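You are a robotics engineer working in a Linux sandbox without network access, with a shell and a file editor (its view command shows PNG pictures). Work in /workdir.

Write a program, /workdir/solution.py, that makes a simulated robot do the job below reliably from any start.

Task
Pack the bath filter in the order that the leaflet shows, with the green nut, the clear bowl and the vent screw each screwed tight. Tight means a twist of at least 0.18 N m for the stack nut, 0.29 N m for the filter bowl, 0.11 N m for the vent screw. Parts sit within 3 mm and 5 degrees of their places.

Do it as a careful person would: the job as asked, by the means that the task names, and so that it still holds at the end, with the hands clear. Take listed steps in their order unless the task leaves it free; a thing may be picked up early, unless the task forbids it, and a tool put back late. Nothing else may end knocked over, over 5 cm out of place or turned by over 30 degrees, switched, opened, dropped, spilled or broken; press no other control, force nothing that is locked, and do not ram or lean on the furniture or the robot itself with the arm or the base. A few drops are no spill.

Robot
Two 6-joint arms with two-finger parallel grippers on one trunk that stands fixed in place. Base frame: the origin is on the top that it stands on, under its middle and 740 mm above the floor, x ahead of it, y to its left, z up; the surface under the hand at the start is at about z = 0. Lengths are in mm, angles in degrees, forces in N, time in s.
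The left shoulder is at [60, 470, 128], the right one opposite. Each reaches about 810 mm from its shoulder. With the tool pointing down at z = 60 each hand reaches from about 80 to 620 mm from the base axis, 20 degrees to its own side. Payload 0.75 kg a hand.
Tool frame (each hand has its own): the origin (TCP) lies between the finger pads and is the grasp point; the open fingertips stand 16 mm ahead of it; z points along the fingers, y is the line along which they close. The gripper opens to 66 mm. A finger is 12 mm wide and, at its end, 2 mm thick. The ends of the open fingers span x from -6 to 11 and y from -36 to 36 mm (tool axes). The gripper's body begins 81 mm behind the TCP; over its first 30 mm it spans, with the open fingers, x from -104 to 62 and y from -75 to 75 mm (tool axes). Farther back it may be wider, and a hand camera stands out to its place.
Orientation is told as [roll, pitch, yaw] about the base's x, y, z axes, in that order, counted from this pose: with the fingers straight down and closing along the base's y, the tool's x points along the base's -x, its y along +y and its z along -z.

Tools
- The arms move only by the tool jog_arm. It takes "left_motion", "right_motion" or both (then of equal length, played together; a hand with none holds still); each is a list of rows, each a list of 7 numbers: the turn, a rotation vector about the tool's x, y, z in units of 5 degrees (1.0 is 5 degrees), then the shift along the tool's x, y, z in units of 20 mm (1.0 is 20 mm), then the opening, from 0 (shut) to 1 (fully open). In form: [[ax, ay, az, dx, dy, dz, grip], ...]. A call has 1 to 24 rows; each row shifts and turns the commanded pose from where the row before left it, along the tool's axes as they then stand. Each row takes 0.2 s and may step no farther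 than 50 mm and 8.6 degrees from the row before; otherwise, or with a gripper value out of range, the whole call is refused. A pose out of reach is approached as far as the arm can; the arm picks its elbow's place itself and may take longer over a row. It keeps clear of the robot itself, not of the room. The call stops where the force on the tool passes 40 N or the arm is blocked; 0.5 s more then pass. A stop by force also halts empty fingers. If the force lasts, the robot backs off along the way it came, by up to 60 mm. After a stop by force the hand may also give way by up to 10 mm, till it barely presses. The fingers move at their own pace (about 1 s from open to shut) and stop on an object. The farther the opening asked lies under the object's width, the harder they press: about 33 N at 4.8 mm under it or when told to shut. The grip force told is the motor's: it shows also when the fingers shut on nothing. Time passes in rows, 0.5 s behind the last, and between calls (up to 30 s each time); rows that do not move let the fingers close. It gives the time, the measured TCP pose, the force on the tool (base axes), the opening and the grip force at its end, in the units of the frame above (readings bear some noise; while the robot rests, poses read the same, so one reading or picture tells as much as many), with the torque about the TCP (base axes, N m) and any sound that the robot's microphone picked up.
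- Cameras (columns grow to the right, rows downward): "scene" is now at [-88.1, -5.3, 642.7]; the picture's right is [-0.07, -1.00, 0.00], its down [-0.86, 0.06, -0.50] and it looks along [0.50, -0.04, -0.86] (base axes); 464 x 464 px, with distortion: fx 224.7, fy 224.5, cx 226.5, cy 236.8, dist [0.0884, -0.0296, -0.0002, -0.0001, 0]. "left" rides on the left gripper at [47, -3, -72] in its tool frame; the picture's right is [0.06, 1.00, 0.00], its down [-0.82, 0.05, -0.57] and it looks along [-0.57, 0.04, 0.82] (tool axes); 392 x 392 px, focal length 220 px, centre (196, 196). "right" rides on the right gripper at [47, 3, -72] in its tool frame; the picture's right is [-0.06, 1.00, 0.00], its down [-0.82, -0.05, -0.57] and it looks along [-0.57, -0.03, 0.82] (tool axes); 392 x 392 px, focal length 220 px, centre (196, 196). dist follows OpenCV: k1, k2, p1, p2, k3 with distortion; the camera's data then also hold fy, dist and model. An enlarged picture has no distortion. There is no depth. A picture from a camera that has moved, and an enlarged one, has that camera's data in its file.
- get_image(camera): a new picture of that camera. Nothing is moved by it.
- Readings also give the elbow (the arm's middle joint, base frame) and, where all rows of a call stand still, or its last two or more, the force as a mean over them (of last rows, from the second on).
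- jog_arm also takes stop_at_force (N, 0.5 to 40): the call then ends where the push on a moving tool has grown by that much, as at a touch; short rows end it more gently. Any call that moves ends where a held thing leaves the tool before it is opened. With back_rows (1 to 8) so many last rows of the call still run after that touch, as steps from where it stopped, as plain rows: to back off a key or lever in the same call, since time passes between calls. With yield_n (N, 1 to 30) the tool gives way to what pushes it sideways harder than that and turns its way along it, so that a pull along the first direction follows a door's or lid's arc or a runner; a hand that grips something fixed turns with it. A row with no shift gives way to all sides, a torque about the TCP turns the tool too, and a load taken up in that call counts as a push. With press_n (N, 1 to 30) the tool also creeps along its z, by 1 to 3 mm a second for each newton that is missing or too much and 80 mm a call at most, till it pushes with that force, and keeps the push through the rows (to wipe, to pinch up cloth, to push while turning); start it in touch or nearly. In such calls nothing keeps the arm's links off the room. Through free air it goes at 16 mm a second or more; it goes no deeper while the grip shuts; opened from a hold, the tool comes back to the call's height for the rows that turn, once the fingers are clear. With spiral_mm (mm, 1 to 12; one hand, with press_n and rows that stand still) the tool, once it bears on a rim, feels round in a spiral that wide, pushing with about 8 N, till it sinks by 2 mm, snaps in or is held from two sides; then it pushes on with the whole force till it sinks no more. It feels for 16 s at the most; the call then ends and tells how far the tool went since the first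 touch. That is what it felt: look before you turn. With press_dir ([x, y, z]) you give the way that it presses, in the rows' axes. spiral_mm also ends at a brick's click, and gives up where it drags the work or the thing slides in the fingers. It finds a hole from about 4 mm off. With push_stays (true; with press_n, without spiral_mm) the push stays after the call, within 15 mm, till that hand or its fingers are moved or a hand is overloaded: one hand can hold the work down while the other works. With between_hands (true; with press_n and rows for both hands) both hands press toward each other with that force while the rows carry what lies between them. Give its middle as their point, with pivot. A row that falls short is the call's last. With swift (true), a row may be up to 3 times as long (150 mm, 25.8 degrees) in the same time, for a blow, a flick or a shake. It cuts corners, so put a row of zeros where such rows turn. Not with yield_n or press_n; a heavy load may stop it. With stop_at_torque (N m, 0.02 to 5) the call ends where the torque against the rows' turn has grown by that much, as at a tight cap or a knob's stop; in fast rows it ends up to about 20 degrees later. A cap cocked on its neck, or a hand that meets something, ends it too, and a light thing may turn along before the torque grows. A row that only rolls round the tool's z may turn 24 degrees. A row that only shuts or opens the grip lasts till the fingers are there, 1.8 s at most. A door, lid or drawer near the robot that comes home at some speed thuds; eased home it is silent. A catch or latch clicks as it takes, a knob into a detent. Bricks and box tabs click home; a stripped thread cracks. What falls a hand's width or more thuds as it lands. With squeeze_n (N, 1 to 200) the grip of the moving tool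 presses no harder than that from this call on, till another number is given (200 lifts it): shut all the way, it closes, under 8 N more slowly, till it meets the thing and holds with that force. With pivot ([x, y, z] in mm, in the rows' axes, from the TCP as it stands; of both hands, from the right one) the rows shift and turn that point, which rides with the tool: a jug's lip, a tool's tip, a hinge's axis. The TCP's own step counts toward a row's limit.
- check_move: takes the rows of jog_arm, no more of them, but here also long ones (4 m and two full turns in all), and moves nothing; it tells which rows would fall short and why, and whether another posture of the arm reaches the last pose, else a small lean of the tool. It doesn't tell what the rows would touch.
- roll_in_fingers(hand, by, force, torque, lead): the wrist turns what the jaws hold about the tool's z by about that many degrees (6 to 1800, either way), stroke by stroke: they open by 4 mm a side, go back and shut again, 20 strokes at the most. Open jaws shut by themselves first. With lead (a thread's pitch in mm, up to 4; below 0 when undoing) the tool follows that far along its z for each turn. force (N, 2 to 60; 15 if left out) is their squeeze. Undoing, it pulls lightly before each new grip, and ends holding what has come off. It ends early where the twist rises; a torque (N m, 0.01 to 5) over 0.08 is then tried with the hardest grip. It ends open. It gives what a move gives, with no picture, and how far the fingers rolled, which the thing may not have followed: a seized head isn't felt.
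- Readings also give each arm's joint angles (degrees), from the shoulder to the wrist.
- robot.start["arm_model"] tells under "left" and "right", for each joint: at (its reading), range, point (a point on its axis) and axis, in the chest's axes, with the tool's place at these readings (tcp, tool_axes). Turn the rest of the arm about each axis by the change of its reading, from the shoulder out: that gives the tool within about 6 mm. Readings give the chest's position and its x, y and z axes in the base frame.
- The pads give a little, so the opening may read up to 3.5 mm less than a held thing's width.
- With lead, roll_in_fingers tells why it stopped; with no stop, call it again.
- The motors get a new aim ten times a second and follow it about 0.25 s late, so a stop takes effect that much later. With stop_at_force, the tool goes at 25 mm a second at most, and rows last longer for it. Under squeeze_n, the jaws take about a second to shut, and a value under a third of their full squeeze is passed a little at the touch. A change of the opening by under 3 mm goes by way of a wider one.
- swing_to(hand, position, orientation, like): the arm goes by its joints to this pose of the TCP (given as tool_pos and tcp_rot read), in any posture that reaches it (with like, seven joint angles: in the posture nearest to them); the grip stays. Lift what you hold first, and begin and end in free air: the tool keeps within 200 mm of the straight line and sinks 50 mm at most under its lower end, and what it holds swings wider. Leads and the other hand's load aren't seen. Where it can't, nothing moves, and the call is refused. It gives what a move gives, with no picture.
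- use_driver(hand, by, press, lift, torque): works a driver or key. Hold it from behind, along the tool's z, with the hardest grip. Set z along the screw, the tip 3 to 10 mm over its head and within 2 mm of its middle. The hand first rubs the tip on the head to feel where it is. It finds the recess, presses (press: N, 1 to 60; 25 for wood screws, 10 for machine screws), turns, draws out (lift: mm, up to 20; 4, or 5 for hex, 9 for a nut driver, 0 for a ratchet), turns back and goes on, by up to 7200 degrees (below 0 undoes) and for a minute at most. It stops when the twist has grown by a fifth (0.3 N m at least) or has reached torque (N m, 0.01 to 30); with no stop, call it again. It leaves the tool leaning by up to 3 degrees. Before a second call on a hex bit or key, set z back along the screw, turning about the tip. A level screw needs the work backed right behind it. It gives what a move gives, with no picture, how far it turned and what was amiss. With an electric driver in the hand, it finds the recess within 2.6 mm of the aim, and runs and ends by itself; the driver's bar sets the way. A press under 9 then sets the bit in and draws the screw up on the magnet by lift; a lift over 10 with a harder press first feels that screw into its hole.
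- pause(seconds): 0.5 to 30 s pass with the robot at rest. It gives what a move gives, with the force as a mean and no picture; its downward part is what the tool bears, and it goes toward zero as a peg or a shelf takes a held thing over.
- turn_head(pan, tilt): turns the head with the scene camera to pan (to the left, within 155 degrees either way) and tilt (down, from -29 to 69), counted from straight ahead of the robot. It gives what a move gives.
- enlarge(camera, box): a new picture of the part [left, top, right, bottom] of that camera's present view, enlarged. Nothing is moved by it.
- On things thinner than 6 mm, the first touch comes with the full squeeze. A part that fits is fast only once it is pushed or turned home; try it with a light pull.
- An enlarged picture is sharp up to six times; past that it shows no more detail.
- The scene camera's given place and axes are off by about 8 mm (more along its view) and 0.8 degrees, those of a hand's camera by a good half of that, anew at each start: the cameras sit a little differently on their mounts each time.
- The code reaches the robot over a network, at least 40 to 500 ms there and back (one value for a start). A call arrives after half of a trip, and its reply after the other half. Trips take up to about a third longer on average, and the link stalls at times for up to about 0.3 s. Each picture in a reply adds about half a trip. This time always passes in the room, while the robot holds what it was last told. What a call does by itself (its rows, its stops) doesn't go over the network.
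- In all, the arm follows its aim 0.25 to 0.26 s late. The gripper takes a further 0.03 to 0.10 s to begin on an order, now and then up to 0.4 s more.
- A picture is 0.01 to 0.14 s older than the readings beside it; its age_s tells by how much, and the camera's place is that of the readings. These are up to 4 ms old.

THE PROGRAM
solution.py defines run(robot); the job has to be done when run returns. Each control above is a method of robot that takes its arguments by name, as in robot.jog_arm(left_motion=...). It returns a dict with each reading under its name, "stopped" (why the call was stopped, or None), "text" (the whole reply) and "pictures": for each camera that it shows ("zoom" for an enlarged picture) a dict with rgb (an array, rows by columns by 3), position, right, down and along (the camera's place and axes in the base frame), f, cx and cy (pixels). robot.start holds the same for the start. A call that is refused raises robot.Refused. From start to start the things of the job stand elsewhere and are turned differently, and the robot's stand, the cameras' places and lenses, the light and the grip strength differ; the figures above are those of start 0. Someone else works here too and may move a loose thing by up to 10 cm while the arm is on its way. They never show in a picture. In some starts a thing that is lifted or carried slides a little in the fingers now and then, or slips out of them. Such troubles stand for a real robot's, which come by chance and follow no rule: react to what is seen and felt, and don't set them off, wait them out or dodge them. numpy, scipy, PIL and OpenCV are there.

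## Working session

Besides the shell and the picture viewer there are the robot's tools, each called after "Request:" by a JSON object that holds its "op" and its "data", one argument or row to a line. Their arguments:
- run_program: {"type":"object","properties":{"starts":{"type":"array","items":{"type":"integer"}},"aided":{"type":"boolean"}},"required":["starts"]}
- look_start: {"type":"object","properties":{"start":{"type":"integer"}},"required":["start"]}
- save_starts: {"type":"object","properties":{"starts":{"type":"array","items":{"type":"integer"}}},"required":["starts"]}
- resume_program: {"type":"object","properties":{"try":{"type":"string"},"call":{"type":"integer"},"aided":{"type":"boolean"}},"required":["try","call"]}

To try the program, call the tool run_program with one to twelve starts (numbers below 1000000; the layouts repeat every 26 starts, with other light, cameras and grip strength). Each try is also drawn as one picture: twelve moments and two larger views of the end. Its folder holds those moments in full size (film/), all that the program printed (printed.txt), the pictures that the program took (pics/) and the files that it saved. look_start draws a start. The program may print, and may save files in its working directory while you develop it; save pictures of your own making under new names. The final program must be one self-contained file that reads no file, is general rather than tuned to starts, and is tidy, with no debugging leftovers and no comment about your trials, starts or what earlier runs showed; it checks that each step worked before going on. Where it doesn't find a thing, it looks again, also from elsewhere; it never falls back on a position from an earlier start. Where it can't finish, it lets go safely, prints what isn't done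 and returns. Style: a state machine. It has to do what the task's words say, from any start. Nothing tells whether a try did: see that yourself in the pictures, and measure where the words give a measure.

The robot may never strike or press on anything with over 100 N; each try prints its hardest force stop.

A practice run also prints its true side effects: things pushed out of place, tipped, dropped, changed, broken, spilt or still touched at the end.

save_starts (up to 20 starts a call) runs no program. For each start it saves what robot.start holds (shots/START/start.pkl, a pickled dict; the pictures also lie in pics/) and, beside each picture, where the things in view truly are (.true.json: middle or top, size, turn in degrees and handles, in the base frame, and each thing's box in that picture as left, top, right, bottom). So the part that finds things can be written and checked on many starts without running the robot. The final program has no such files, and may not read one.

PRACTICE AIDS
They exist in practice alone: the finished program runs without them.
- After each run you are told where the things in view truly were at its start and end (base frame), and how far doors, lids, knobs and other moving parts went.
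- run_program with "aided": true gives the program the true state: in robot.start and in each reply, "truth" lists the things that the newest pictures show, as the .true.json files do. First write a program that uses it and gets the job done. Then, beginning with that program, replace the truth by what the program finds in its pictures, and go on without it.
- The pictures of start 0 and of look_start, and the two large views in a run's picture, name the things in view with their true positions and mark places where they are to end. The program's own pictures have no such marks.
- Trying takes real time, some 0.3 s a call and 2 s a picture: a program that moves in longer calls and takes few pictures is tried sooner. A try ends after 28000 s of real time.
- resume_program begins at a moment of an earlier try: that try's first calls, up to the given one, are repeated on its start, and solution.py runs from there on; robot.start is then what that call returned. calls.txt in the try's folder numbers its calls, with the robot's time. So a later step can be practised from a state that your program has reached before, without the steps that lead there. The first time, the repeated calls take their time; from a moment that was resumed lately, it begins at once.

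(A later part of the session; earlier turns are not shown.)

```bash
cd /workdir && wc -l src/*.py && cat src/g_job.py
```

```text
   132 src/a_geometry.py
   664 src/b_vision.py
   202 src/c_calib.py
   173 src/d_world.py
   161 src/e_arm.py
   241 src/f_plan.py
   650 src/g_job.py
    13 src/h_run.py
  2236 total
# ---------------------------------------------------------------------------- the job


class Cameras:
    """Takes pictures and places them by the calibration."""

    def __init__(self, robot, arms):
        self.robot, self.arms = robot, arms
        self.models = {"scene": SceneModel(), **{hand: arm.model for hand, arm in arms.items()}}
        self.bench = dict.fromkeys(self.models, np.full(3, 140.0))

    def placed(self, picture, camera):
        view = View(picture, camera, self.arms.get(camera))
        self.models[camera].place(view)
        return view

    def picture(self, camera):
        reply = self.robot.get_image(camera=camera)
        view = self.placed(reply["pictures"][camera], camera)
        if view.joints is not None:
            self.arms[camera].q = view.joints
        colour = view.bench_colour()
        if colour is not None:
            self.bench[camera] = colour
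        view.balance(self.bench[camera])
        return view

    def closer(self, view, point, radius):
        """An enlarged picture of what lies within `radius` of the point in that view."""
        half = int(np.clip(radius * view.pixels_per_mm(point), view.size / 12, view.size / 2))
        u, v = np.clip(view.project(point), half, view.size - half).astype(int).tolist()
        reply = self.robot.enlarge(camera=view.camera, box=[u - half, v - half, u + half, v + half])
        zoom = self.placed(reply["pictures"]["zoom"], view.camera)
        if zoom.joints is not None:
            zoom.joints = view.joints
            self.models[view.camera].place(zoom)
            zoom.axes = view.axes @ view.told[1].T @ zoom.told[1]
        zoom.balance(view.bench_colour_in(zoom))
        return zoom


# Where the right hand looks from, counted from the head: x, y, z, lean, and the x, y that its camera turns to.
SURVEY = ((-30, -260, 225, 10, -250, -150), (10, -140, 215, -5, -100, 0), (-60, -170, 215, 20, 0, 0),
          (-170, -170, 235, -12, 0, -230), (-220, -90, 215, 8, 100, 0), (-130, -60, 215, 0, 0, 0),
          (-160, 20, 215, 25, 0, 0), (0, -30, 225, 22, -200, 0))
# Where the scene camera turns for one overview after another.
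PANS = (-15, 8, -30)

# The offsets at which a part feels for the rod or the hole, one after the other.
FEELERS = [np.zeros(3)] * 2 + [radius * about_z(angle + 30 * (radius > 2))[:, 0]
                               for radius in (1.4, 2.6) for angle in (0, 180, 60, 240, 120, 300)]
STROKE = 150.0
MOST_TRIES = 12


class Job:
    """The state machine. Each state is a method that returns the next one."""

    def __init__(self, robot):
        self.robot = robot
        self.arms = {hand: Arm(robot, hand) for hand in HANDS}
        self.cameras = Cameras(robot, self.arms)
        self.world = None
        self.done = 0
        self.tries = self.searches = self.pokes = self.doubts = self.strokes = 0
        self.hold = self.heading = self.level = None
        self.aside = self.tight = False
        self.watch_errors, self.camera_errors = {}, {}

    @property
    def step(self):
        return STEPS[self.done]

    @property
    def loose_kinds(self):
        return [kind for kind in SHAPES if any(step.kind == kind for step in STEPS[self.done:])]

    def on_axis(self, level):
        """Where the present part's middle is when its lowest point is at this level on the filter's axis."""
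        return self.world.head.centre + self.step.middle(level)

    # ------------------------------------------------------------------------ moving

    def other(self, arm):
        return next(other for other in self.arms.values() if other is not arm)

    def go(self, arm, goal, station=None, hold=None):
        """Takes an arm to these joint angles on a free way; tells whether it got there."""
        arm.station = None
        for _ in range(3):
            opening = arm.opening if hold else max(arm.opening, arm.grip * FULL_OPENING)
            arm.sweep(route(self.world, arm, goal, opening, hold) if self.world else [goal])
            if np.abs(arm.q - goal).max() < 3:
                arm.station = station
                return True
            if hold and not self.holding():
                break
        return False

    def park(self, arm):
        if arm.station != "parked":
            self.go(arm, arm.model.joints_for(np.array([280, SHOULDER[arm.hand][1], 320]), leaning(0, 0)), "parked")

    def park_both(self):
        for arm in self.arms.values():
            self.park(arm)

    def watch(self, arm):
        """Brings this hand's camera to look at the filter from the side."""
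        if arm.station != "watching":
            heading = outward(arm.hand, self.world.head.centre)
            axes = leaning(heading, 44)
            eye = at_height(self.world.head.centre - 265 * about_z(heading)[:, 0], 200)
            arm.grip = 1.0
            self.go(arm, arm.model.joints_for(eye - axes @ arm.model.mount[0], axes), "watching")

    def travel(self, centre, loaded):
        """Takes the hold to `centre`, with the other arm out of the way."""
        self.park(self.other(self.hold.arm))
        return self.go(self.hold.arm, self.hold.joints(centre, self.heading), hold=self.hold if loaded else None)

    def miss(self, goal):
        return goal - self.hold.part_pose()[0]

    def bring(self, goal, step=8.0):
        return self.hold.arm.move(*self.hold.pose(goal, self.heading), step=step)

    def sink_to(self, goal, step=6.0):
        self.bring(goal, step)
        for _ in range(2):
            miss = self.miss(goal)
            self.log("  sink", miss @ about_z(self.heading))
            if not -4 < miss[2] < -0.8:
                break
            self.hold.arm.nudge(miss * [np.nan, np.nan, 0.9], learn=0.1)

    def centre_on(self, goal, tolerance):
        """Nudges the hold over `goal`, harder while the joints stick."""
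        gain = 0.85
        for _ in range(5):
            miss = self.miss(goal)
            self.log("  centre", miss @ about_z(self.heading))
            if norm(miss[:2]) < tolerance or norm(miss) > 15:
                break
            self.hold.arm.nudge(miss * [gain, gain, 0.8 if abs(miss[2]) > 2 else np.nan])
            stuck = self.miss(goal)[:2] @ miss[:2] > 0.6 * miss[:2] @ miss[:2]
            gain = gain + 0.6 if stuck else 0.85

    def withdraw(self, way):
        """Draws the open hand up and back from the filter, leaning it as far as its reach demands."""
        arm = self.hold.arm
        p, axes = arm.pose
        pinch = p + PINCH * axes[:, 2] - way * leaning(self.heading, self.step.lean)[:, 2]
        axes = leaning(self.heading, max(least_lean(arm, pinch), angle_between(axes[:, 2], -UP)))
        arm.move(pinch - PINCH * axes[:, 2], axes)

    def holding(self):
        return self.hold.arm.grip == 0 and abs(self.hold.arm.opening - 2 * self.hold.part.shape.radius + 2.5) < 5

    def anchored(self):
        """Whether the held part stays where it is under a light pull."""
        arm = self.hold.arm
        height = arm.pose[0][2]
        for pull in (2.0, 3.2):
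            arm.nudge(np.array([np.nan, np.nan, pull]), rows=2, learn=0)
            self.log("  pull", arm.pose[0][2] - height, arm.force)
            if arm.pose[0][2] - height > 1.5:
                return False
            if norm(arm.force) > 25:
                break
        return True

    # ------------------------------------------------------------------------ looking

    def overview(self, pan):
        self.park_both()
        self.robot.turn_head(pan=pan, tilt=56)
        whole = self.cameras.picture("scene")
        return whole, [self.cameras.closer(whole, np.array([x, y, 0.0]), 190) for x in (430, 150) for y in (130, -110, -350)]

    def look_around(self, head):
        """Pictures of the whole bench from both hands' cameras."""
        views = []
        for arm, side in zip(self.arms.values(), (1, -1)):
            for x, y, z, lean, look_x, look_y in SURVEY:
                p = head + [x, side * y, z]
                heading = outward(arm.hand, p)
                spin = (heading - bearing([look_x - x, side * (look_y - y)]) + 180) % 360 - 180
                self.go(arm, within_reach(arm.hand, p, leaning(heading, lean, np.clip(spin, -150, 150))))
                views.append(self.cameras.picture(arm.hand))
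            self.park(arm)
        return views

    def close_views(self, point, radius):
        """Enlarged pictures of a place at the filter from the working hand and from the watching one."""
        arm = self.hold.arm
        self.watch(self.other(arm))
        views = [self.cameras.closer(self.cameras.picture(hand), point, radius) for hand in (arm.hand, self.other(arm).hand)]
        stack = [cylinder for cylinder in self.world.fitted if cylinder[0] == SHAPES["press disc"].radius]
        for view in views:
            view.screens = [fingers(*arm.pose, arm.opening),
                            solid([(BOSS_RADIUS - 2, 0, BOSS_TOP - 2), *stack[-1:]], self.world.head.centre)]
        views[1].eye = views[1].eye + self.watch_errors.get(views[1].camera, 0)
        return views

    def landmark(self):
        """The fixed thing nearest to where the present part goes on: its kind and place."""
        centre = self.world.head.centre
        if self.step.kind == "vent screw":
            return "nipple", centre + (self.step.mouth - ALL_SHAPES["nipple"].half) * UP
        if self.step.kind == "filter bowl":
            return "stack nut", centre + (STEPS[self.done - 1].seat + SHAPES["stack nut"].sole) * UP
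        return "rod", centre

    def measure(self):
        """Finds the held part from both hands' cameras, set true on a landmark of the filter."""
        part = self.hold.part
        tall = part.kind == "filter bowl"
        centre, axes = self.hold.part_pose()
        own, side = self.close_views(centre - (part.shape.sole + (-10 if tall else 10)) * UP, 70 if tall else 48)
        side_reach = 1.5 if side.camera in self.watch_errors else 5.0
        for view, reach, trust in ((own, 2.0, [1, 1, 0]), (side, side_reach, [1, 1, 1])):
            view.screens.append(solid(sections(part.kind), centre, axes, 3.0))
            error = camera_error(view, *self.landmark(), self.world.head.axes, reach)
            view.screens.pop()
            self.log("  error", view.camera, error)
            if error is not None:
                self.camera_errors[own.camera, view.camera] = error * trust
            view.eye = view.eye + self.camera_errors.get((own.camera, view.camera), 0)
        fit = fit_held(own, side, part.kind, centre, axes, 6 if tall else 21)
        self.log("rod", view=own, fit=[fit, Fit(*self.landmark(), self.world.head.axes, 1, 1)])
        self.log("rod", view=side, fit=[fit, Fit(*self.landmark(), self.world.head.axes, 1, 1)])
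        self.log("held", self.hold.arm.opening, fit and ((fit.centre - centre) @ about_z(self.heading), fit.tilt, fit.visible, fit.support))
        return fit

    def seen_on_filter(self):
        """Where the present part's middle is seen on the filter, or None where it isn't there."""
        kind, seat = self.step.kind, self.on_axis(self.step.seat)
        if kind in STACK:
            view = self.cameras.picture(self.hold.arm.hand)
            self.log("top", disc_on_top(view, seat), view=view)
            return seat if disc_on_top(view, seat) == kind else None
        views = self.close_views(seat - (50 * UP if kind == "filter bowl" else 0), 45)
        for view in views:
            view.eye = view.eye + self.camera_errors.get((views[0].camera, view.camera), 0)
        fit = fit_on_filter(views, kind, seat, 18)
        self.log("rod", view=views[0], fit=fit)
        self.log("rod", view=views[1], fit=fit)
        self.log("placed", fit and (fit.centre - seat, fit.tilt, fit.visible, fit.support))
        if fit is None or fit.support < 0.3 or (kind in SHAPES and wall_colour(views[1], fit) < 0.3):
            return None
        return fit.centre

    # ------------------------------------------------------------------------ planning

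    def working_holds(self, part):
        step = next(step for step in STEPS[self.done:] if step.kind == part.kind)
        return working_holds(self.world, self.arms.values(), part, step)

    def put_down(self):
        """Sets the held part on a free spot from which it can be worked with; tells whether that went well."""
        hold, part = self.hold, self.hold.part
        part.failures = []
        spots = (spot for spot in free_spots(self.world, part, 0 if part.kind == self.step.kind else 190)
                 if any(in_range(hold.joints(spot + 45 * UP, heading)) for heading, _ in headings_about(hold.arm.hand, spot, 45)))
        for spot in islice(spots, 120):
            room, heading = best_heading(self.world, hold, spot)
            if room > 4 and best_grasp(self.world, self.working_holds(Part(part.kind, spot)))[0] > 4:
                break
        else:
            spot = part.centre
            heading = best_heading(self.world, hold, spot)[1]
        if heading is None:
            return False
        self.heading = heading
        self.log("aside", spot, heading)
        if not (self.travel(spot + 45 * UP, loaded=True) and self.holding()):
            return False
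        self.bring(spot + 9 * UP)
        self.sink_to(spot + 0.3 * UP)
        part.centre = at_height(hold.part_pose()[0], spot[2])
        self.world.add(part)
        return self.holding()

    def open_and_rise(self):
        arm = self.hold.arm
        arm.let_go(self.hold.opening)
        arm.move(arm.pose[0] + (self.hold.depth + 20) * UP)

    # ------------------------------------------------------------------------ states: finding and fetching

    def survey(self):
        """Calibrates the cameras and arms on the parts, and maps the bench."""
        self.tries += 1
        if self.tries > 4:
            return self.give_up
        whole, views = self.overview(PANS[(self.tries - 1) % len(PANS)])
        middle = self.world.head.centre if self.world else middle_of_work(views)
        if middle is None:
            return self.survey
        views += self.look_around(middle)
        for hand, arm in self.arms.items():
            arm.tie_camera([view for view in views if view.camera == hand])
        parts, misfit = calibrate(self.cameras.models, views)
        self.cameras.models["scene"].place(whole)
        head = find_head(views)
        head = head and fit_outline(views, "rod", at_height(head.centre, 0), head.axes, 2.0, (2, 2, 0), yaw=1.0, by_colour=False)
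        if head is None or misfit > 1.5:
            return self.survey
        self.world = World(head, leaflet_blocks(whole))
        self.world.parts = [Part(part.kind, part.centre) for part in parts]
        bowl = find_bowl(views)
        if bowl:
< truncated lines 324-361 >
...      others = [hold for part in parts for arm in self.arms.values() for hold in moving_holds(arm, part)]
            room, self.heading, self.hold = best_grasp(self.world, others)
        if self.hold is None:
            self.world.parts = [part for part in self.world.parts if part not in parts]
            return self.search
        self.log("choose", self.step.kind, self.hold.arm.hand, self.hold.part.centre, room, self.heading, self.hold.lean, self.aside)
        return self.approach

    def search(self):
        """Looks for what isn't where it was: with the scene camera first, then also with the hands'."""
        self.searches += 1
        if self.searches > 5:
            return self.give_up
        whole, views = self.overview(PANS[self.searches % len(PANS)])
        if self.searches > 1:
            views += self.look_around(self.world.head.centre)
        for view in views:
            self.world.notice(view, kinds=self.loose_kinds)
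        bowl = self.step.kind != "vent screw" and find_bowl(views)
        if bowl and norm((bowl.centre - self.world.head.centre)[:2]) > BOX_HALF:
            self.world.parts = [part for part in self.world.parts if part.kind != "filter bowl"]
            self.world.add(Part("filter bowl", at_height(bowl.centre, BOWL.middle)))
        self.log("search", [(p.kind[:4], p.centre[:2].round()) for p in self.world.parts], view=whole)
        return self.choose

    def relocate(self, fit, view, trust=0.0):
        """Takes over where a picture from the hand shows the chosen part; gives how far that is from before.

        Of the height that the picture tells, only the share `trust` counts.
        """
        part = self.hold.part
        anchor = (part.shape.half - 4) * UP if part.kind == "filter bowl" else 0
        level = (part.centre + anchor)[2] + np.clip(trust * (fit.centre - part.centre)[2], -2.5, 2.5)
        before, part.centre = part.centre, on_level(view.eye, fit.centre + anchor, level) - anchor
        return norm(part.centre - before)

    def approach(self):
        """Goes over the part and checks that it, and what lies about it, is as planned."""
        hold, arm, part = self.hold, self.hold.arm, self.hold.part
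        arm.resume()
        arm.grip = hold.opening / FULL_OPENING
        planned, known = part.centre, list(self.world.parts)
        if not self.travel(planned + (hold.depth + LOOK_GAP) * UP, loaded=False):
            part.failures.append((arm.hand, self.heading))
            return self.choose
        view = self.cameras.picture(arm.hand)
        self.world.notice(view, kinds=self.loose_kinds, around=planned, within=100)
        new = [other for other in self.world.parts if other not in known]
        view.screens = [fingers(*view.tool, view.opening)]
        tilts = (180,) if part.tilt == 180 else (0, *part.shape.tumbles)
        fit = fit_lying(view, part.kind, part.centre, tilts) if part.shape.tumbles else \
            fit_outline([view], part.kind, part.centre, spread=(6, 6, 3))
        self.log("look", fit and (fit.centre - planned, fit.visible, fit.support, fit.tilt, bearing(fit.axes[:, 1]) - 90), [(p.kind, p.centre) for p in new], view=view, fit=fit)
        if fit is None or fit.support < 0.45:
            self.world.parts.remove(part)
            return self.choose if any(other.kind == part.kind for other in new) else self.search
        turned = angle_between(fit.axes[:, 2], part.axes[:, 2]) > 15
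        if part.shape.tumbles:
            part.rest(round(fit.tilt), bearing(fit.axes[:, 1]) - 90)
        self.relocate(fit, view)
        return self.choose if norm(part.centre - planned) > 5 or turned or new else self.grasp

    def grasp(self):
        """Looks again from close by, takes the part and lifts it."""
        hold, arm, part = self.hold, self.hold.arm, self.hold.part
        self.bring(part.centre + (hold.depth + 5) * UP)
        view = self.cameras.picture(arm.hand)
        view.screens = [fingers(*view.tool, view.opening)]
        fit = fit_outline([view], part.kind, part.centre, part.axes, 2.5, (3, 3, 1.5), by_colour=False)
        self.log("rod", fit and (fit.centre - part.centre, fit.visible, fit.support), view=view, fit=fit)
        if fit is None or fit.support < 0.45 or self.relocate(fit, view, 0.8 * (part.kind == "seal ring")) > 6:
            return self.back_off
        self.sink_to(part.centre)
        self.centre_on(part.centre, 2.0)
        if self.miss(part.centre)[2] < -3.5 or norm(self.miss(part.centre)[:2]) > 3.5:
            return self.back_off
        self.log("force", arm.force)
        if arm.force[2] > 12:
            arm.nudge(np.array([np.nan, np.nan, 1.5]), learn=0)
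        arm.set_opening(0)
        self.log("shut", arm.opening, self.miss(part.centre))
        if not self.holding():
            return self.back_off
        self.bring(part.centre + 45 * UP, 12)
        self.world.parts.remove(part)
        if not self.holding():
            return self.lost
        if hold.swing:
            part.rest(part.tilt - abs(hold.swing), part.toward)
            self.hold = hold.swung()
        return self.set_aside if self.aside else self.carry

    def back_off(self):
        """Gives up this grasp."""
        part = self.hold.part
        self.open_and_rise()
        part.failures.append((self.hold.arm.hand, self.heading))
        if len(part.failures) >= 3:
            self.world.parts.remove(part)
        return self.choose

    def lost(self):
        """The part has left the fingers."""
        self.log("LOST", self.hold.arm.opening, self.hold.arm.pose[0])
        self.hold.arm.let_go(self.hold.opening)
        self.searches = 0
        return self.search

    def set_aside(self):
        if self.put_down():
            self.open_and_rise()
            return self.choose
        return self.give_up if self.holding() else self.lost

    def carry(self):
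        self.heading = working_heading(self.world, self.hold, self.step)
        self.pokes = self.doubts = 0
        arrived = self.heading is not None and self.travel(self.on_axis(self.step.entry), loaded=True)
        if not self.holding():
            return self.lost
        return self.align if arrived else self.set_aside

    # ------------------------------------------------------------------------ states: fitting

    def align(self):
        """Measures how the part lies in the fingers, just over what it is to go on."""
        arm, hover = self.hold.arm, self.on_axis(self.step.hover)
        if self.miss(hover)[2] > 6 and norm(self.miss(hover)[:2]) > 6:
            arm.move(arm.pose[0] + self.miss(hover)[2] * UP, step=6)
        if norm(self.miss(hover)) > 6:
            self.bring(hover)
        fit = self.measure() if self.holding() else None
        if not self.holding():
            return self.release
        if fit and fit.support > self.step.sure:
            self.hold.correct(fit)
            look_again = norm(self.miss(hover)) > 15
        else:
            self.doubts += 1
            look_again = self.step.kind == "filter bowl"
        fit_to_go = in_range(self.hold.joints(self.on_axis(self.step.mouth), self.heading)) \
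            and (self.step.pitch or self.hold.lean > self.step.lean - 6)
        if fit_to_go and self.pokes < len(FEELERS) and self.doubts < 2:
            self.pokes += look_again
            return self.align if look_again else self.insert
        arm.move(arm.pose[0] + max(self.miss(self.on_axis(self.step.entry))[2], 0) * UP)
        return self.set_aside

    def insert(self):
        """Sets the part gently on the rod, the boss, the stack or the hole, and feels whether it goes on."""
        arm, step = self.hold.arm, self.step
        mouth = self.on_axis(step.mouth) + FEELERS[self.pokes] @ about_z(self.heading).T
        self.pokes += 1
        if self.miss(mouth)[2] < -20:
            self.bring(mouth + 14 * UP)
        self.sink_to(mouth + 4 * UP)
        self.centre_on(mouth + 4 * UP, 0.5)
        arm.nudge(self.miss(mouth - 6.5 * UP), rows=5, learn=0)
        self.log("entered", self.miss(mouth) @ about_z(self.heading))
        if not self.holding():
            return self.release
        if self.miss(mouth)[2] < step.sinks:
            return self.align
        return self.start_thread if step.kind in SMALL_SCREWS else self.lower

    def lower(self):
        """Leads the part down to where it rests; what goes round the boss is left to settle the last millimetres."""
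        step, past_collar = self.step, ROD_COLLAR - 10
        for level in [past_collar] * (step.rest + 3 < past_collar < step.mouth) + [step.rest]:
            round_boss = level < BOSS_TOP
            goal = self.on_axis(level + (3.5 if round_boss else 0.5))
            self.sink_to(goal, 7)
            for offset in [] if round_boss else FEELERS[2:8]:
                if not self.holding() or self.miss(goal)[2] > -2.8:
                    break
                self.bring(self.hold.part_pose()[0] + 9 * UP, 4)
                self.sink_to(goal + offset, 7)
        self.level, self.strokes, self.tight = step.rest + 1, 0, False
        return self.screw if step.pitch and self.holding() else self.release

    def start_thread(self):
        """Turns the nut or screw under a light push, and makes sure that it has caught before letting go of it."""
        arm, step = self.hold.arm, self.step
        start = arm.q[5]
        arm.spin(STROKE, 6, drop=step.mouth - step.rest + 3, stop_at_torque=0.3)
        *aside, depth = self.miss(self.on_axis(step.mouth))
        caught = (depth > 4 and norm(aside) < 3.5) or (self.holding() and self.anchored())
        self.log("started", arm.q[5], depth, self.miss(self.on_axis(step.mouth)), caught, arm.twist)
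        if not self.holding():
            return self.release
        if caught:
            self.level = np.clip(step.mouth - depth, step.rest - 0.5, step.mouth)
            self.strokes, self.tight = 0, False
            return self.screw
        arm.move(arm.pose[0] + (max(depth, 0) + 6) * UP)
        arm.spin(start, 8)
        return self.align

    def regrip(self):
        """Lets go, winds the wrist back and grips the part anew, with the tool as upright as the reach allows."""
        arm, kind = self.hold.arm, self.step.kind
        arm.let_go(self.hold.opening)
        arm.resume()
        pinch = self.world.head.centre + (self.level + SCREW_LEVEL[kind] + FINGERTIP + 0.5 - PINCH) * UP
        axes = leaning(outward(arm.hand, pinch), least_lean(arm, pinch))
        low, high = (arm.model.joints_for(pinch - PINCH * axes[:, 2] + lift * UP, axes) for lift in (0, 4))
        arm.sweep([np.r_[high[:5], arm.q[5]], np.r_[high[:5], -STROKE]])
        for _ in range(3):
            arm.follow(np.linspace(np.r_[high[:5], -STROKE], np.r_[low[:5], -STROKE], 3))
            p, axes = arm.pose
            miss = pinch - p - PINCH * axes[:, 2]
            self.log("  regrip", miss, arm.q)
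            if norm(miss[:2]) < 2 and abs(miss[2]) < 1.8:
                break
        arm.set_opening(0)

    def screw(self):
        """One stroke, which ends where the twist rises."""
        arm, step = self.hold.arm, self.step
        if self.strokes == 0 or arm.q[5] > STROKE - 40:
            self.strokes += 1
            if self.strokes > (step.rest - step.seat) / step.pitch * 180 / STROKE + 4:
                return self.release
            self.regrip()
        if not self.holding():
            return self.release
        start, last_turn = arm.q[5], self.level - step.seat < 1.2 * step.pitch + 2.5
        drop = min(step.pitch * (STROKE - start) / 360, self.level - step.seat)
        reply = arm.spin(STROKE, 4 if last_turn else 8, drop, stop_at_torque=0.13)
        self.level = max(self.level - step.pitch * (arm.q[5] - start) / 360, step.seat)
        self.log("stroke", self.level, arm.q[5], arm.twist, arm.opening, arm.pose[0] - self.world.head.centre)
        return self.tighten if reply["stopped"] or arm.twist > 0.15 else self.screw

    def tighten(self):
        """Turns on by little steps until the wrist's torque, less its friction, is well over what counts as tight."""
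        arm, needed = self.hold.arm, self.step.twist
        wanted, twists = 1.3 * needed + 0.12, []
        while len(twists) < 10 and arm.q[5] < JOINT_RANGE[1, 5] - 3 and self.holding():
            arm.spin(arm.q[5] + 2 + wanted / Arm.ROLL_STIFFNESS, 1.5)
            twists.append(arm.twist)
            self.log("  twist", arm.q[5], arm.twist, arm.opening)
            if twists[-1] >= wanted or max(twists[-2:]) < 0.12:
                break
        self.tight = max(twists, default=0) >= (wanted if len(twists) < 10 else needed + 0.12)
        return self.release if self.tight else self.screw

    def release(self):
        """Opens the fingers and draws the hand back along them."""
        arm = self.hold.arm
        arm.let_go(self.hold.opening)
        if self.step.pitch and abs(arm.q[5]) > 30:
            arm.spin(0, 8)
        self.withdraw(45)
        return self.inspect

    def inspect(self):
        """Checks that the part sits in its place before the next step begins."""
        step, seen = self.step, self.seen_on_filter()
        if seen is None:
            self.withdraw(35)
            return self.lost
        middle = self.on_axis(step.seat)[2]
        self.hold.part.centre, height = seen, seen[2] - middle
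        if height > 4 or (step.pitch and not self.tight):
            self.tries += 1
            self.level, self.strokes = step.seat + max(height, 0), 0
            return self.give_up if self.tries > MOST_TRIES else self.screw if step.pitch else self.retake
        self.world.fitted += [(radius, 0, middle + high) for radius, _, high in sections(step.kind)]
        self.withdraw(35)
        self.done += 1
        self.tries = self.searches = 0
        self.tight = False
        return self.choose if self.done < len(STEPS) else self.finish

    def retake(self):
        """Takes a ring that hangs askew on the boss into the fingers again, to fit it anew."""
        arm, part = self.hold.arm, self.hold.part
        self.hold = fingertip_hold(arm, part, self.step.lean)
        self.bring(part.centre + 15 * UP)
        self.sink_to(part.centre)
        arm.set_opening(0)
        if not self.holding():
            return self.release
        self.bring(part.centre + 20 * UP, 4)
        self.pokes = self.doubts = 0
        return self.align

    def finish(self):
        self.park_both()
        print("The filter is packed, and its nut, bowl and vent screw are tight.")

    def give_up(self):
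        """Sets down what is held, clears the hands and tells what is left."""
        if self.hold and self.hold.arm.grip == 0:
            to_mouth = self.miss(self.on_axis(self.step.mouth))
            if self.holding() and (to_mouth[2] < 0 or norm(to_mouth[:2]) > 5):
                self.put_down()
            self.open_and_rise()
        self.park_both()
        print("Not done:", ", ".join(step.kind for step in STEPS[self.done:]))
```

```bash
cd /workdir && sed -n 320,365p src/g_job.py && cat src/h_run.py && cat src/d_world.py
```

```text
        return self.gauge

    def gauge(self):
        """Learns on the bare rod how far each hand's camera is off where it will watch the other hand."""
        head = self.world.head
        for arm in self.arms.values():
            self.watch(arm)
            view = self.cameras.closer(self.cameras.picture(arm.hand), head.centre + 95 * UP, 70)
            error = camera_error(view, "rod", head.centre, head.axes, 5.0)
            self.log("rod", arm.hand, error, view=view, fit=Fit("rod", head.centre - (0 if error is None else error), head.axes, 1, 1))
            if error is not None:
                self.watch_errors[arm.hand] = error
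            self.park(arm)
        return self.choose

    def choose(self):
        """Settles which part to fetch with which hand, and whether it has to be set in a better place first."""
        self.tries += 1
        if self.tries > MOST_TRIES:
            return self.give_up
        parts = [part for part in self.world.parts if part.kind == self.step.kind]
        if not parts:
            return self.search
        if any(near_robot(part.centre) for part in parts):
            self.park_both()
        holds = [hold for part in parts for hold in self.working_holds(part)]
        room, self.heading, self.hold = best_grasp(self.world, holds)
        self.aside = room < 1.5 or self.hold.part.tilt > MOST_SWING
        if not holds:
            parts = [part for part in self.world.parts if part.kind == "filter bowl"]
        if self.aside:
            others = [hold for part in parts for arm in self.arms.values() for hold in moving_holds(arm, part)]
            room, self.heading, self.hold = best_grasp(self.world, others)
        if self.hold is None:
            self.world.parts = [part for part in self.world.parts if part not in parts]
            return self.search
        self.log("choose", self.step.kind, self.hold.arm.hand, self.hold.part.centre, room, self.heading, self.hold.lean, self.aside)
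        return self.approach

    def search(self):
        """Looks for what isn't where it was: with the scene camera first, then also with the hands'."""
        self.searches += 1
        if self.searches > 5:
            return self.give_up
        whole, views = self.overview(PANS[self.searches % len(PANS)])
        if self.searches > 1:


def run(robot):
    job = Job(robot)
    state = job.survey
    while state:
        try:
            state = state()
        except robot.Refused as refusal:
            print("A move was refused:", refusal)
            for arm in job.arms.values():
                arm.command = None
            state = None if state == job.give_up else job.give_up


# ---------------------------------------------------------------------------- what is in the way

LEAFLET_SLANT = 0.54


def box_points(xs, ys, zs, spacing=11.0):
    """Points on the faces of a box."""
    axes = [np.linspace(a, b, int((b - a) / spacing) + 2) for a, b in (xs, ys, zs)]
    grid = np.stack(np.meshgrid(*axes), -1).reshape(-1, 3)
    return grid[((grid == grid.min(0)) | (grid == grid.max(0))).any(1)]


# In the tool frame: the finger rail, the camera, the bracket opposite it, and the wrist.
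HAND_BODY = np.vstack([box_points((-24, 29), (-75, 75), (-111, -81)),
                       [47, 0, -72] + box_points((-21, 21), (-21, 21), (-23, 0)) @ about_y(-35).T,
                       box_points((-120, -60), (-35, 35), (-135, -89), 18),
                       box_points((-35, 35), (-35, 35), (-225, -111), 28)])
FINGER_BODY = np.array([[x, y, z] for z in (16.5, 12, 6, 0, -10, -20, -32, -44, -56, -68)
                        for x in np.linspace(np.interp(z, (-60, -20, 16.5), (-28, -9, -6)),
                                             np.interp(z, (-60, -20, 16.5), (33, 15, 8.5)), 3)
                        for y in (0, np.interp(z, (-60, -20, 16.5), (26, 21, 2)))])


def hand_points(p, axes, opening):
    finger = FINGER_BODY + [0, opening / 2, 0]
    return p + np.vstack([finger, finger * [1, -1, 1], HAND_BODY]) @ axes.T


@dataclass(eq=False)
class Block:
    """An upright obstacle: a box with rounded corners, which may lean back along its x."""
    centre: np.ndarray
    top: float
    radius: float = 0.0
    half: tuple = (0.0, 0.0)
    axes: np.ndarray = field(default_factory=lambda: np.eye(3))
    slant: float = 0.0

    def distance(self, points):
        local = (points - self.centre) @ self.axes
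        x = np.maximum(np.abs(local[:, 0] - self.slant * points[:, 2]) - self.half[0], 0)
        aside = np.hypot(x, np.maximum(np.abs(local[:, 1]) - self.half[1], 0)) - self.radius
        above = points[:, 2] - self.top
        return np.where((aside > 0) & (above > 0), np.hypot(aside, above), np.maximum(aside, above))


def paper(colour):
    """Where a picture has the warm white of card and paper."""
    r, g, b = np.moveaxis(colour, -1, 0)
    return (g > 1.2) | ((g > 1.05) & (r - b > 0.045))


def leaflet_blocks(view):
    """The leaflets that stand in a row at the back of the bench, leaning away."""
    xs, ys, zs = np.arange(400, 660, 3.0), np.arange(-600, 600, 6.0), np.arange(10, 150, 4.0)
    floor = np.stack(np.meshgrid(xs, ys, [0.0], indexing="ij"), -1)[:, :, 0]
    white = paper(view.sample(view.colour, view.project(floor))).mean(1)
    front = xs[ndimage.gaussian_filter1d(white, 2.0, order=1).argmax()] - 3
    sheet = np.stack(np.broadcast_arrays(front + LEAFLET_SLANT * zs[:, None], ys, zs[:, None]), -1)
    columns = ndimage.binary_closing(paper(view.sample(view.colour, view.project(sheet))).mean(0) > 0.15, np.ones(7))
    runs = [ys[run] for run in ndimage.find_objects(ndimage.label(columns)[0])]
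    return [Block(np.array([front + 100, run.mean(), 0]), 285, 2, (98, np.ptp(run) / 2 + 6), slant=LEAFLET_SLANT - 0.03)
            for run in runs if len(run) > 12]


def clutter_map(views):
    """Where on the bench the pictures agree that something lies."""
    votes = seen = None
    for view in views:
        plan = Plan(view, 6.0)
        if votes is None:
            votes, seen = np.zeros((2,) + plan.points.shape[:2])
        colour = plan.lay(view.colour)
        r, g, b = np.moveaxis(colour, 2, 0)
        votes[plan.cut] += plan.valid * (paper(colour) | (g < 0.5) | (np.abs(r - b) > 0.17 * g))
        seen[plan.cut] += plan.valid
    return plan.points, ndimage.binary_opening(votes >= 0.55 * seen, np.ones((2, 2)))


class World:
    """The head, the loose parts and everything else that a hand has to keep clear of."""

    CLUTTER_TOP = 15.0

    def __init__(self, head, leaflets):
        self.head, self.leaflets = head, leaflets
        self.parts = []
        self.fitted = []
        self.rest = []
        self.taken = self.clutter = None

    def map_clutter(self, views):
        """Notes what lies on the bench besides the head and the parts."""
        self.taken = clutter_map(views)
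        rings = [at_height(part.centre, 0) for part in self.parts if part.kind == "seal ring"]
        self.rest = [Block(ring, 12, 1, (21, 35), self.head.axes) for ring in rings]
        self.explain(self.head_blocks() + [part.block() for part in self.parts] + [Block(ring, 12, 44) for ring in rings])

    def explain(self, blocks):
        """Takes what these blocks cover off the map of clutter."""
        points, taken = self.taken
        for block in blocks:
            taken &= block.distance(at_height(points.reshape(-1, 3), -99)).reshape(taken.shape) > 7
        self.clutter = (ndimage.distance_transform_edt(~taken) - 0.5) * Plan.CELL

    def add(self, part):
        self.parts.append(part)
        self.explain([part.block()])

    def notice(self, view, **where):
        """Brings the loose parts up to date with a picture; gives those that it shows."""
        shown = []
        for sighting in sorted(sight(view, **where), key=lambda s: -s.quality):
            spot = sighting.spot()
            ray = np.linspace(spot, on_level(view.eye, spot, min(view.eye[2], ROD_TOP)), 20)
            bowls = [part.block() for part in self.parts if part.kind == "filter bowl"]
            if min(block.distance(ray).min() for block in self.filter_blocks() + self.leaflets + bowls) < 0:
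                continue
            part = min((p for p in self.parts if p.kind == sighting.kind), key=lambda p: norm(p.centre - spot), default=None)
            if part is None or norm(part.centre - spot) > 25:
                if sighting.quality < 0.6:
                    continue
                part = Part(sighting.kind, spot, seen=0)
                self.add(part)
            elif norm(part.centre - spot) > 0.02 * norm(spot - view.eye):
                part.centre = spot
            part.seen += 1
            shown.append(part)
        return shown

    def head_blocks(self):
        centre, axes = self.head.centre, self.head.axes
        return [Block(centre, BOX_TOP + 2, 1, (44, 44), axes), Block(centre, 9, 1, (12, 68), axes),
                *(Block(centre + axes @ [55, y, 0], 23, 7, (9, 0), axes) for y in (-23, 23))]

    def filter_blocks(self):
        """The boss, the rod and what has been fitted on them."""
        cylinders = [(BOSS_RADIUS, 0, BOSS_TOP), (ROD_RADIUS, 0, ROD_TOP), *self.fitted]
        return [Block(self.head.centre, high + 1, radius) for radius, _, high in cylinders
                if not any(r >= radius and h > high for r, _, h in cylinders)]

    def fixed(self):
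        return [*self.head_blocks(), *self.filter_blocks(), *self.rest, *self.leaflets,
                Block(np.zeros(3), 60, 46), Block(np.zeros(3), 650, 26),
                *(Block(at_height(shoulder, 0), top, radius) for shoulder in SHOULDER.values()
                  for top, radius in ((12, 104), (80, 74), (170, 58)))]

    def distances(self, points, but=None, far=np.inf):
        """How far each point is from the nearest obstacle, up to `far`."""
        low, high = points.min(0), points.max(0)
        middle, size = (low + high)[None] / 2, norm(high - low) / 2
        least = np.full(len(points), far)
        for block in self.fixed() + [part.block() for part in self.parts if part is not but]:
            if block.top + far > low[2] and block.distance(middle)[0] < 1.2 * size + far:
                least = np.minimum(least, block.distance(points))
        if self.clutter is not None and low[2] < self.CLUTTER_TOP + far:
            cells = (points[:, :2] - [BENCH_X[0], BENCH_Y[0]]) / Plan.CELL
            aside = ndimage.map_coordinates(self.clutter, cells.T, order=1, mode="nearest")
            least = np.minimum(least, np.maximum(aside, points[:, 2] - self.CLUTTER_TOP))
        return least

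    def arm_clearance(self, arm, q, opening, load=None, but=None):
        """The clearance of an arm at these read joint angles; `load` are points of a held part in the tool frame."""
        p, axes = arm.model.true_pose(q)
        elbow, wrist = chain(arm.hand, q)[:2]
        points = hand_points(p, axes, opening)
        body_height = points[2 * len(FINGER_BODY):, 2].min()
        if load is not None:
            points = np.vstack([points, p + load @ axes.T])
        forearm = np.linspace(elbow, wrist, 12)
        return min(self.distances(points, but, 40.0).min(), body_height, self.distances(forearm, but, 75.0).min() - 35)
```

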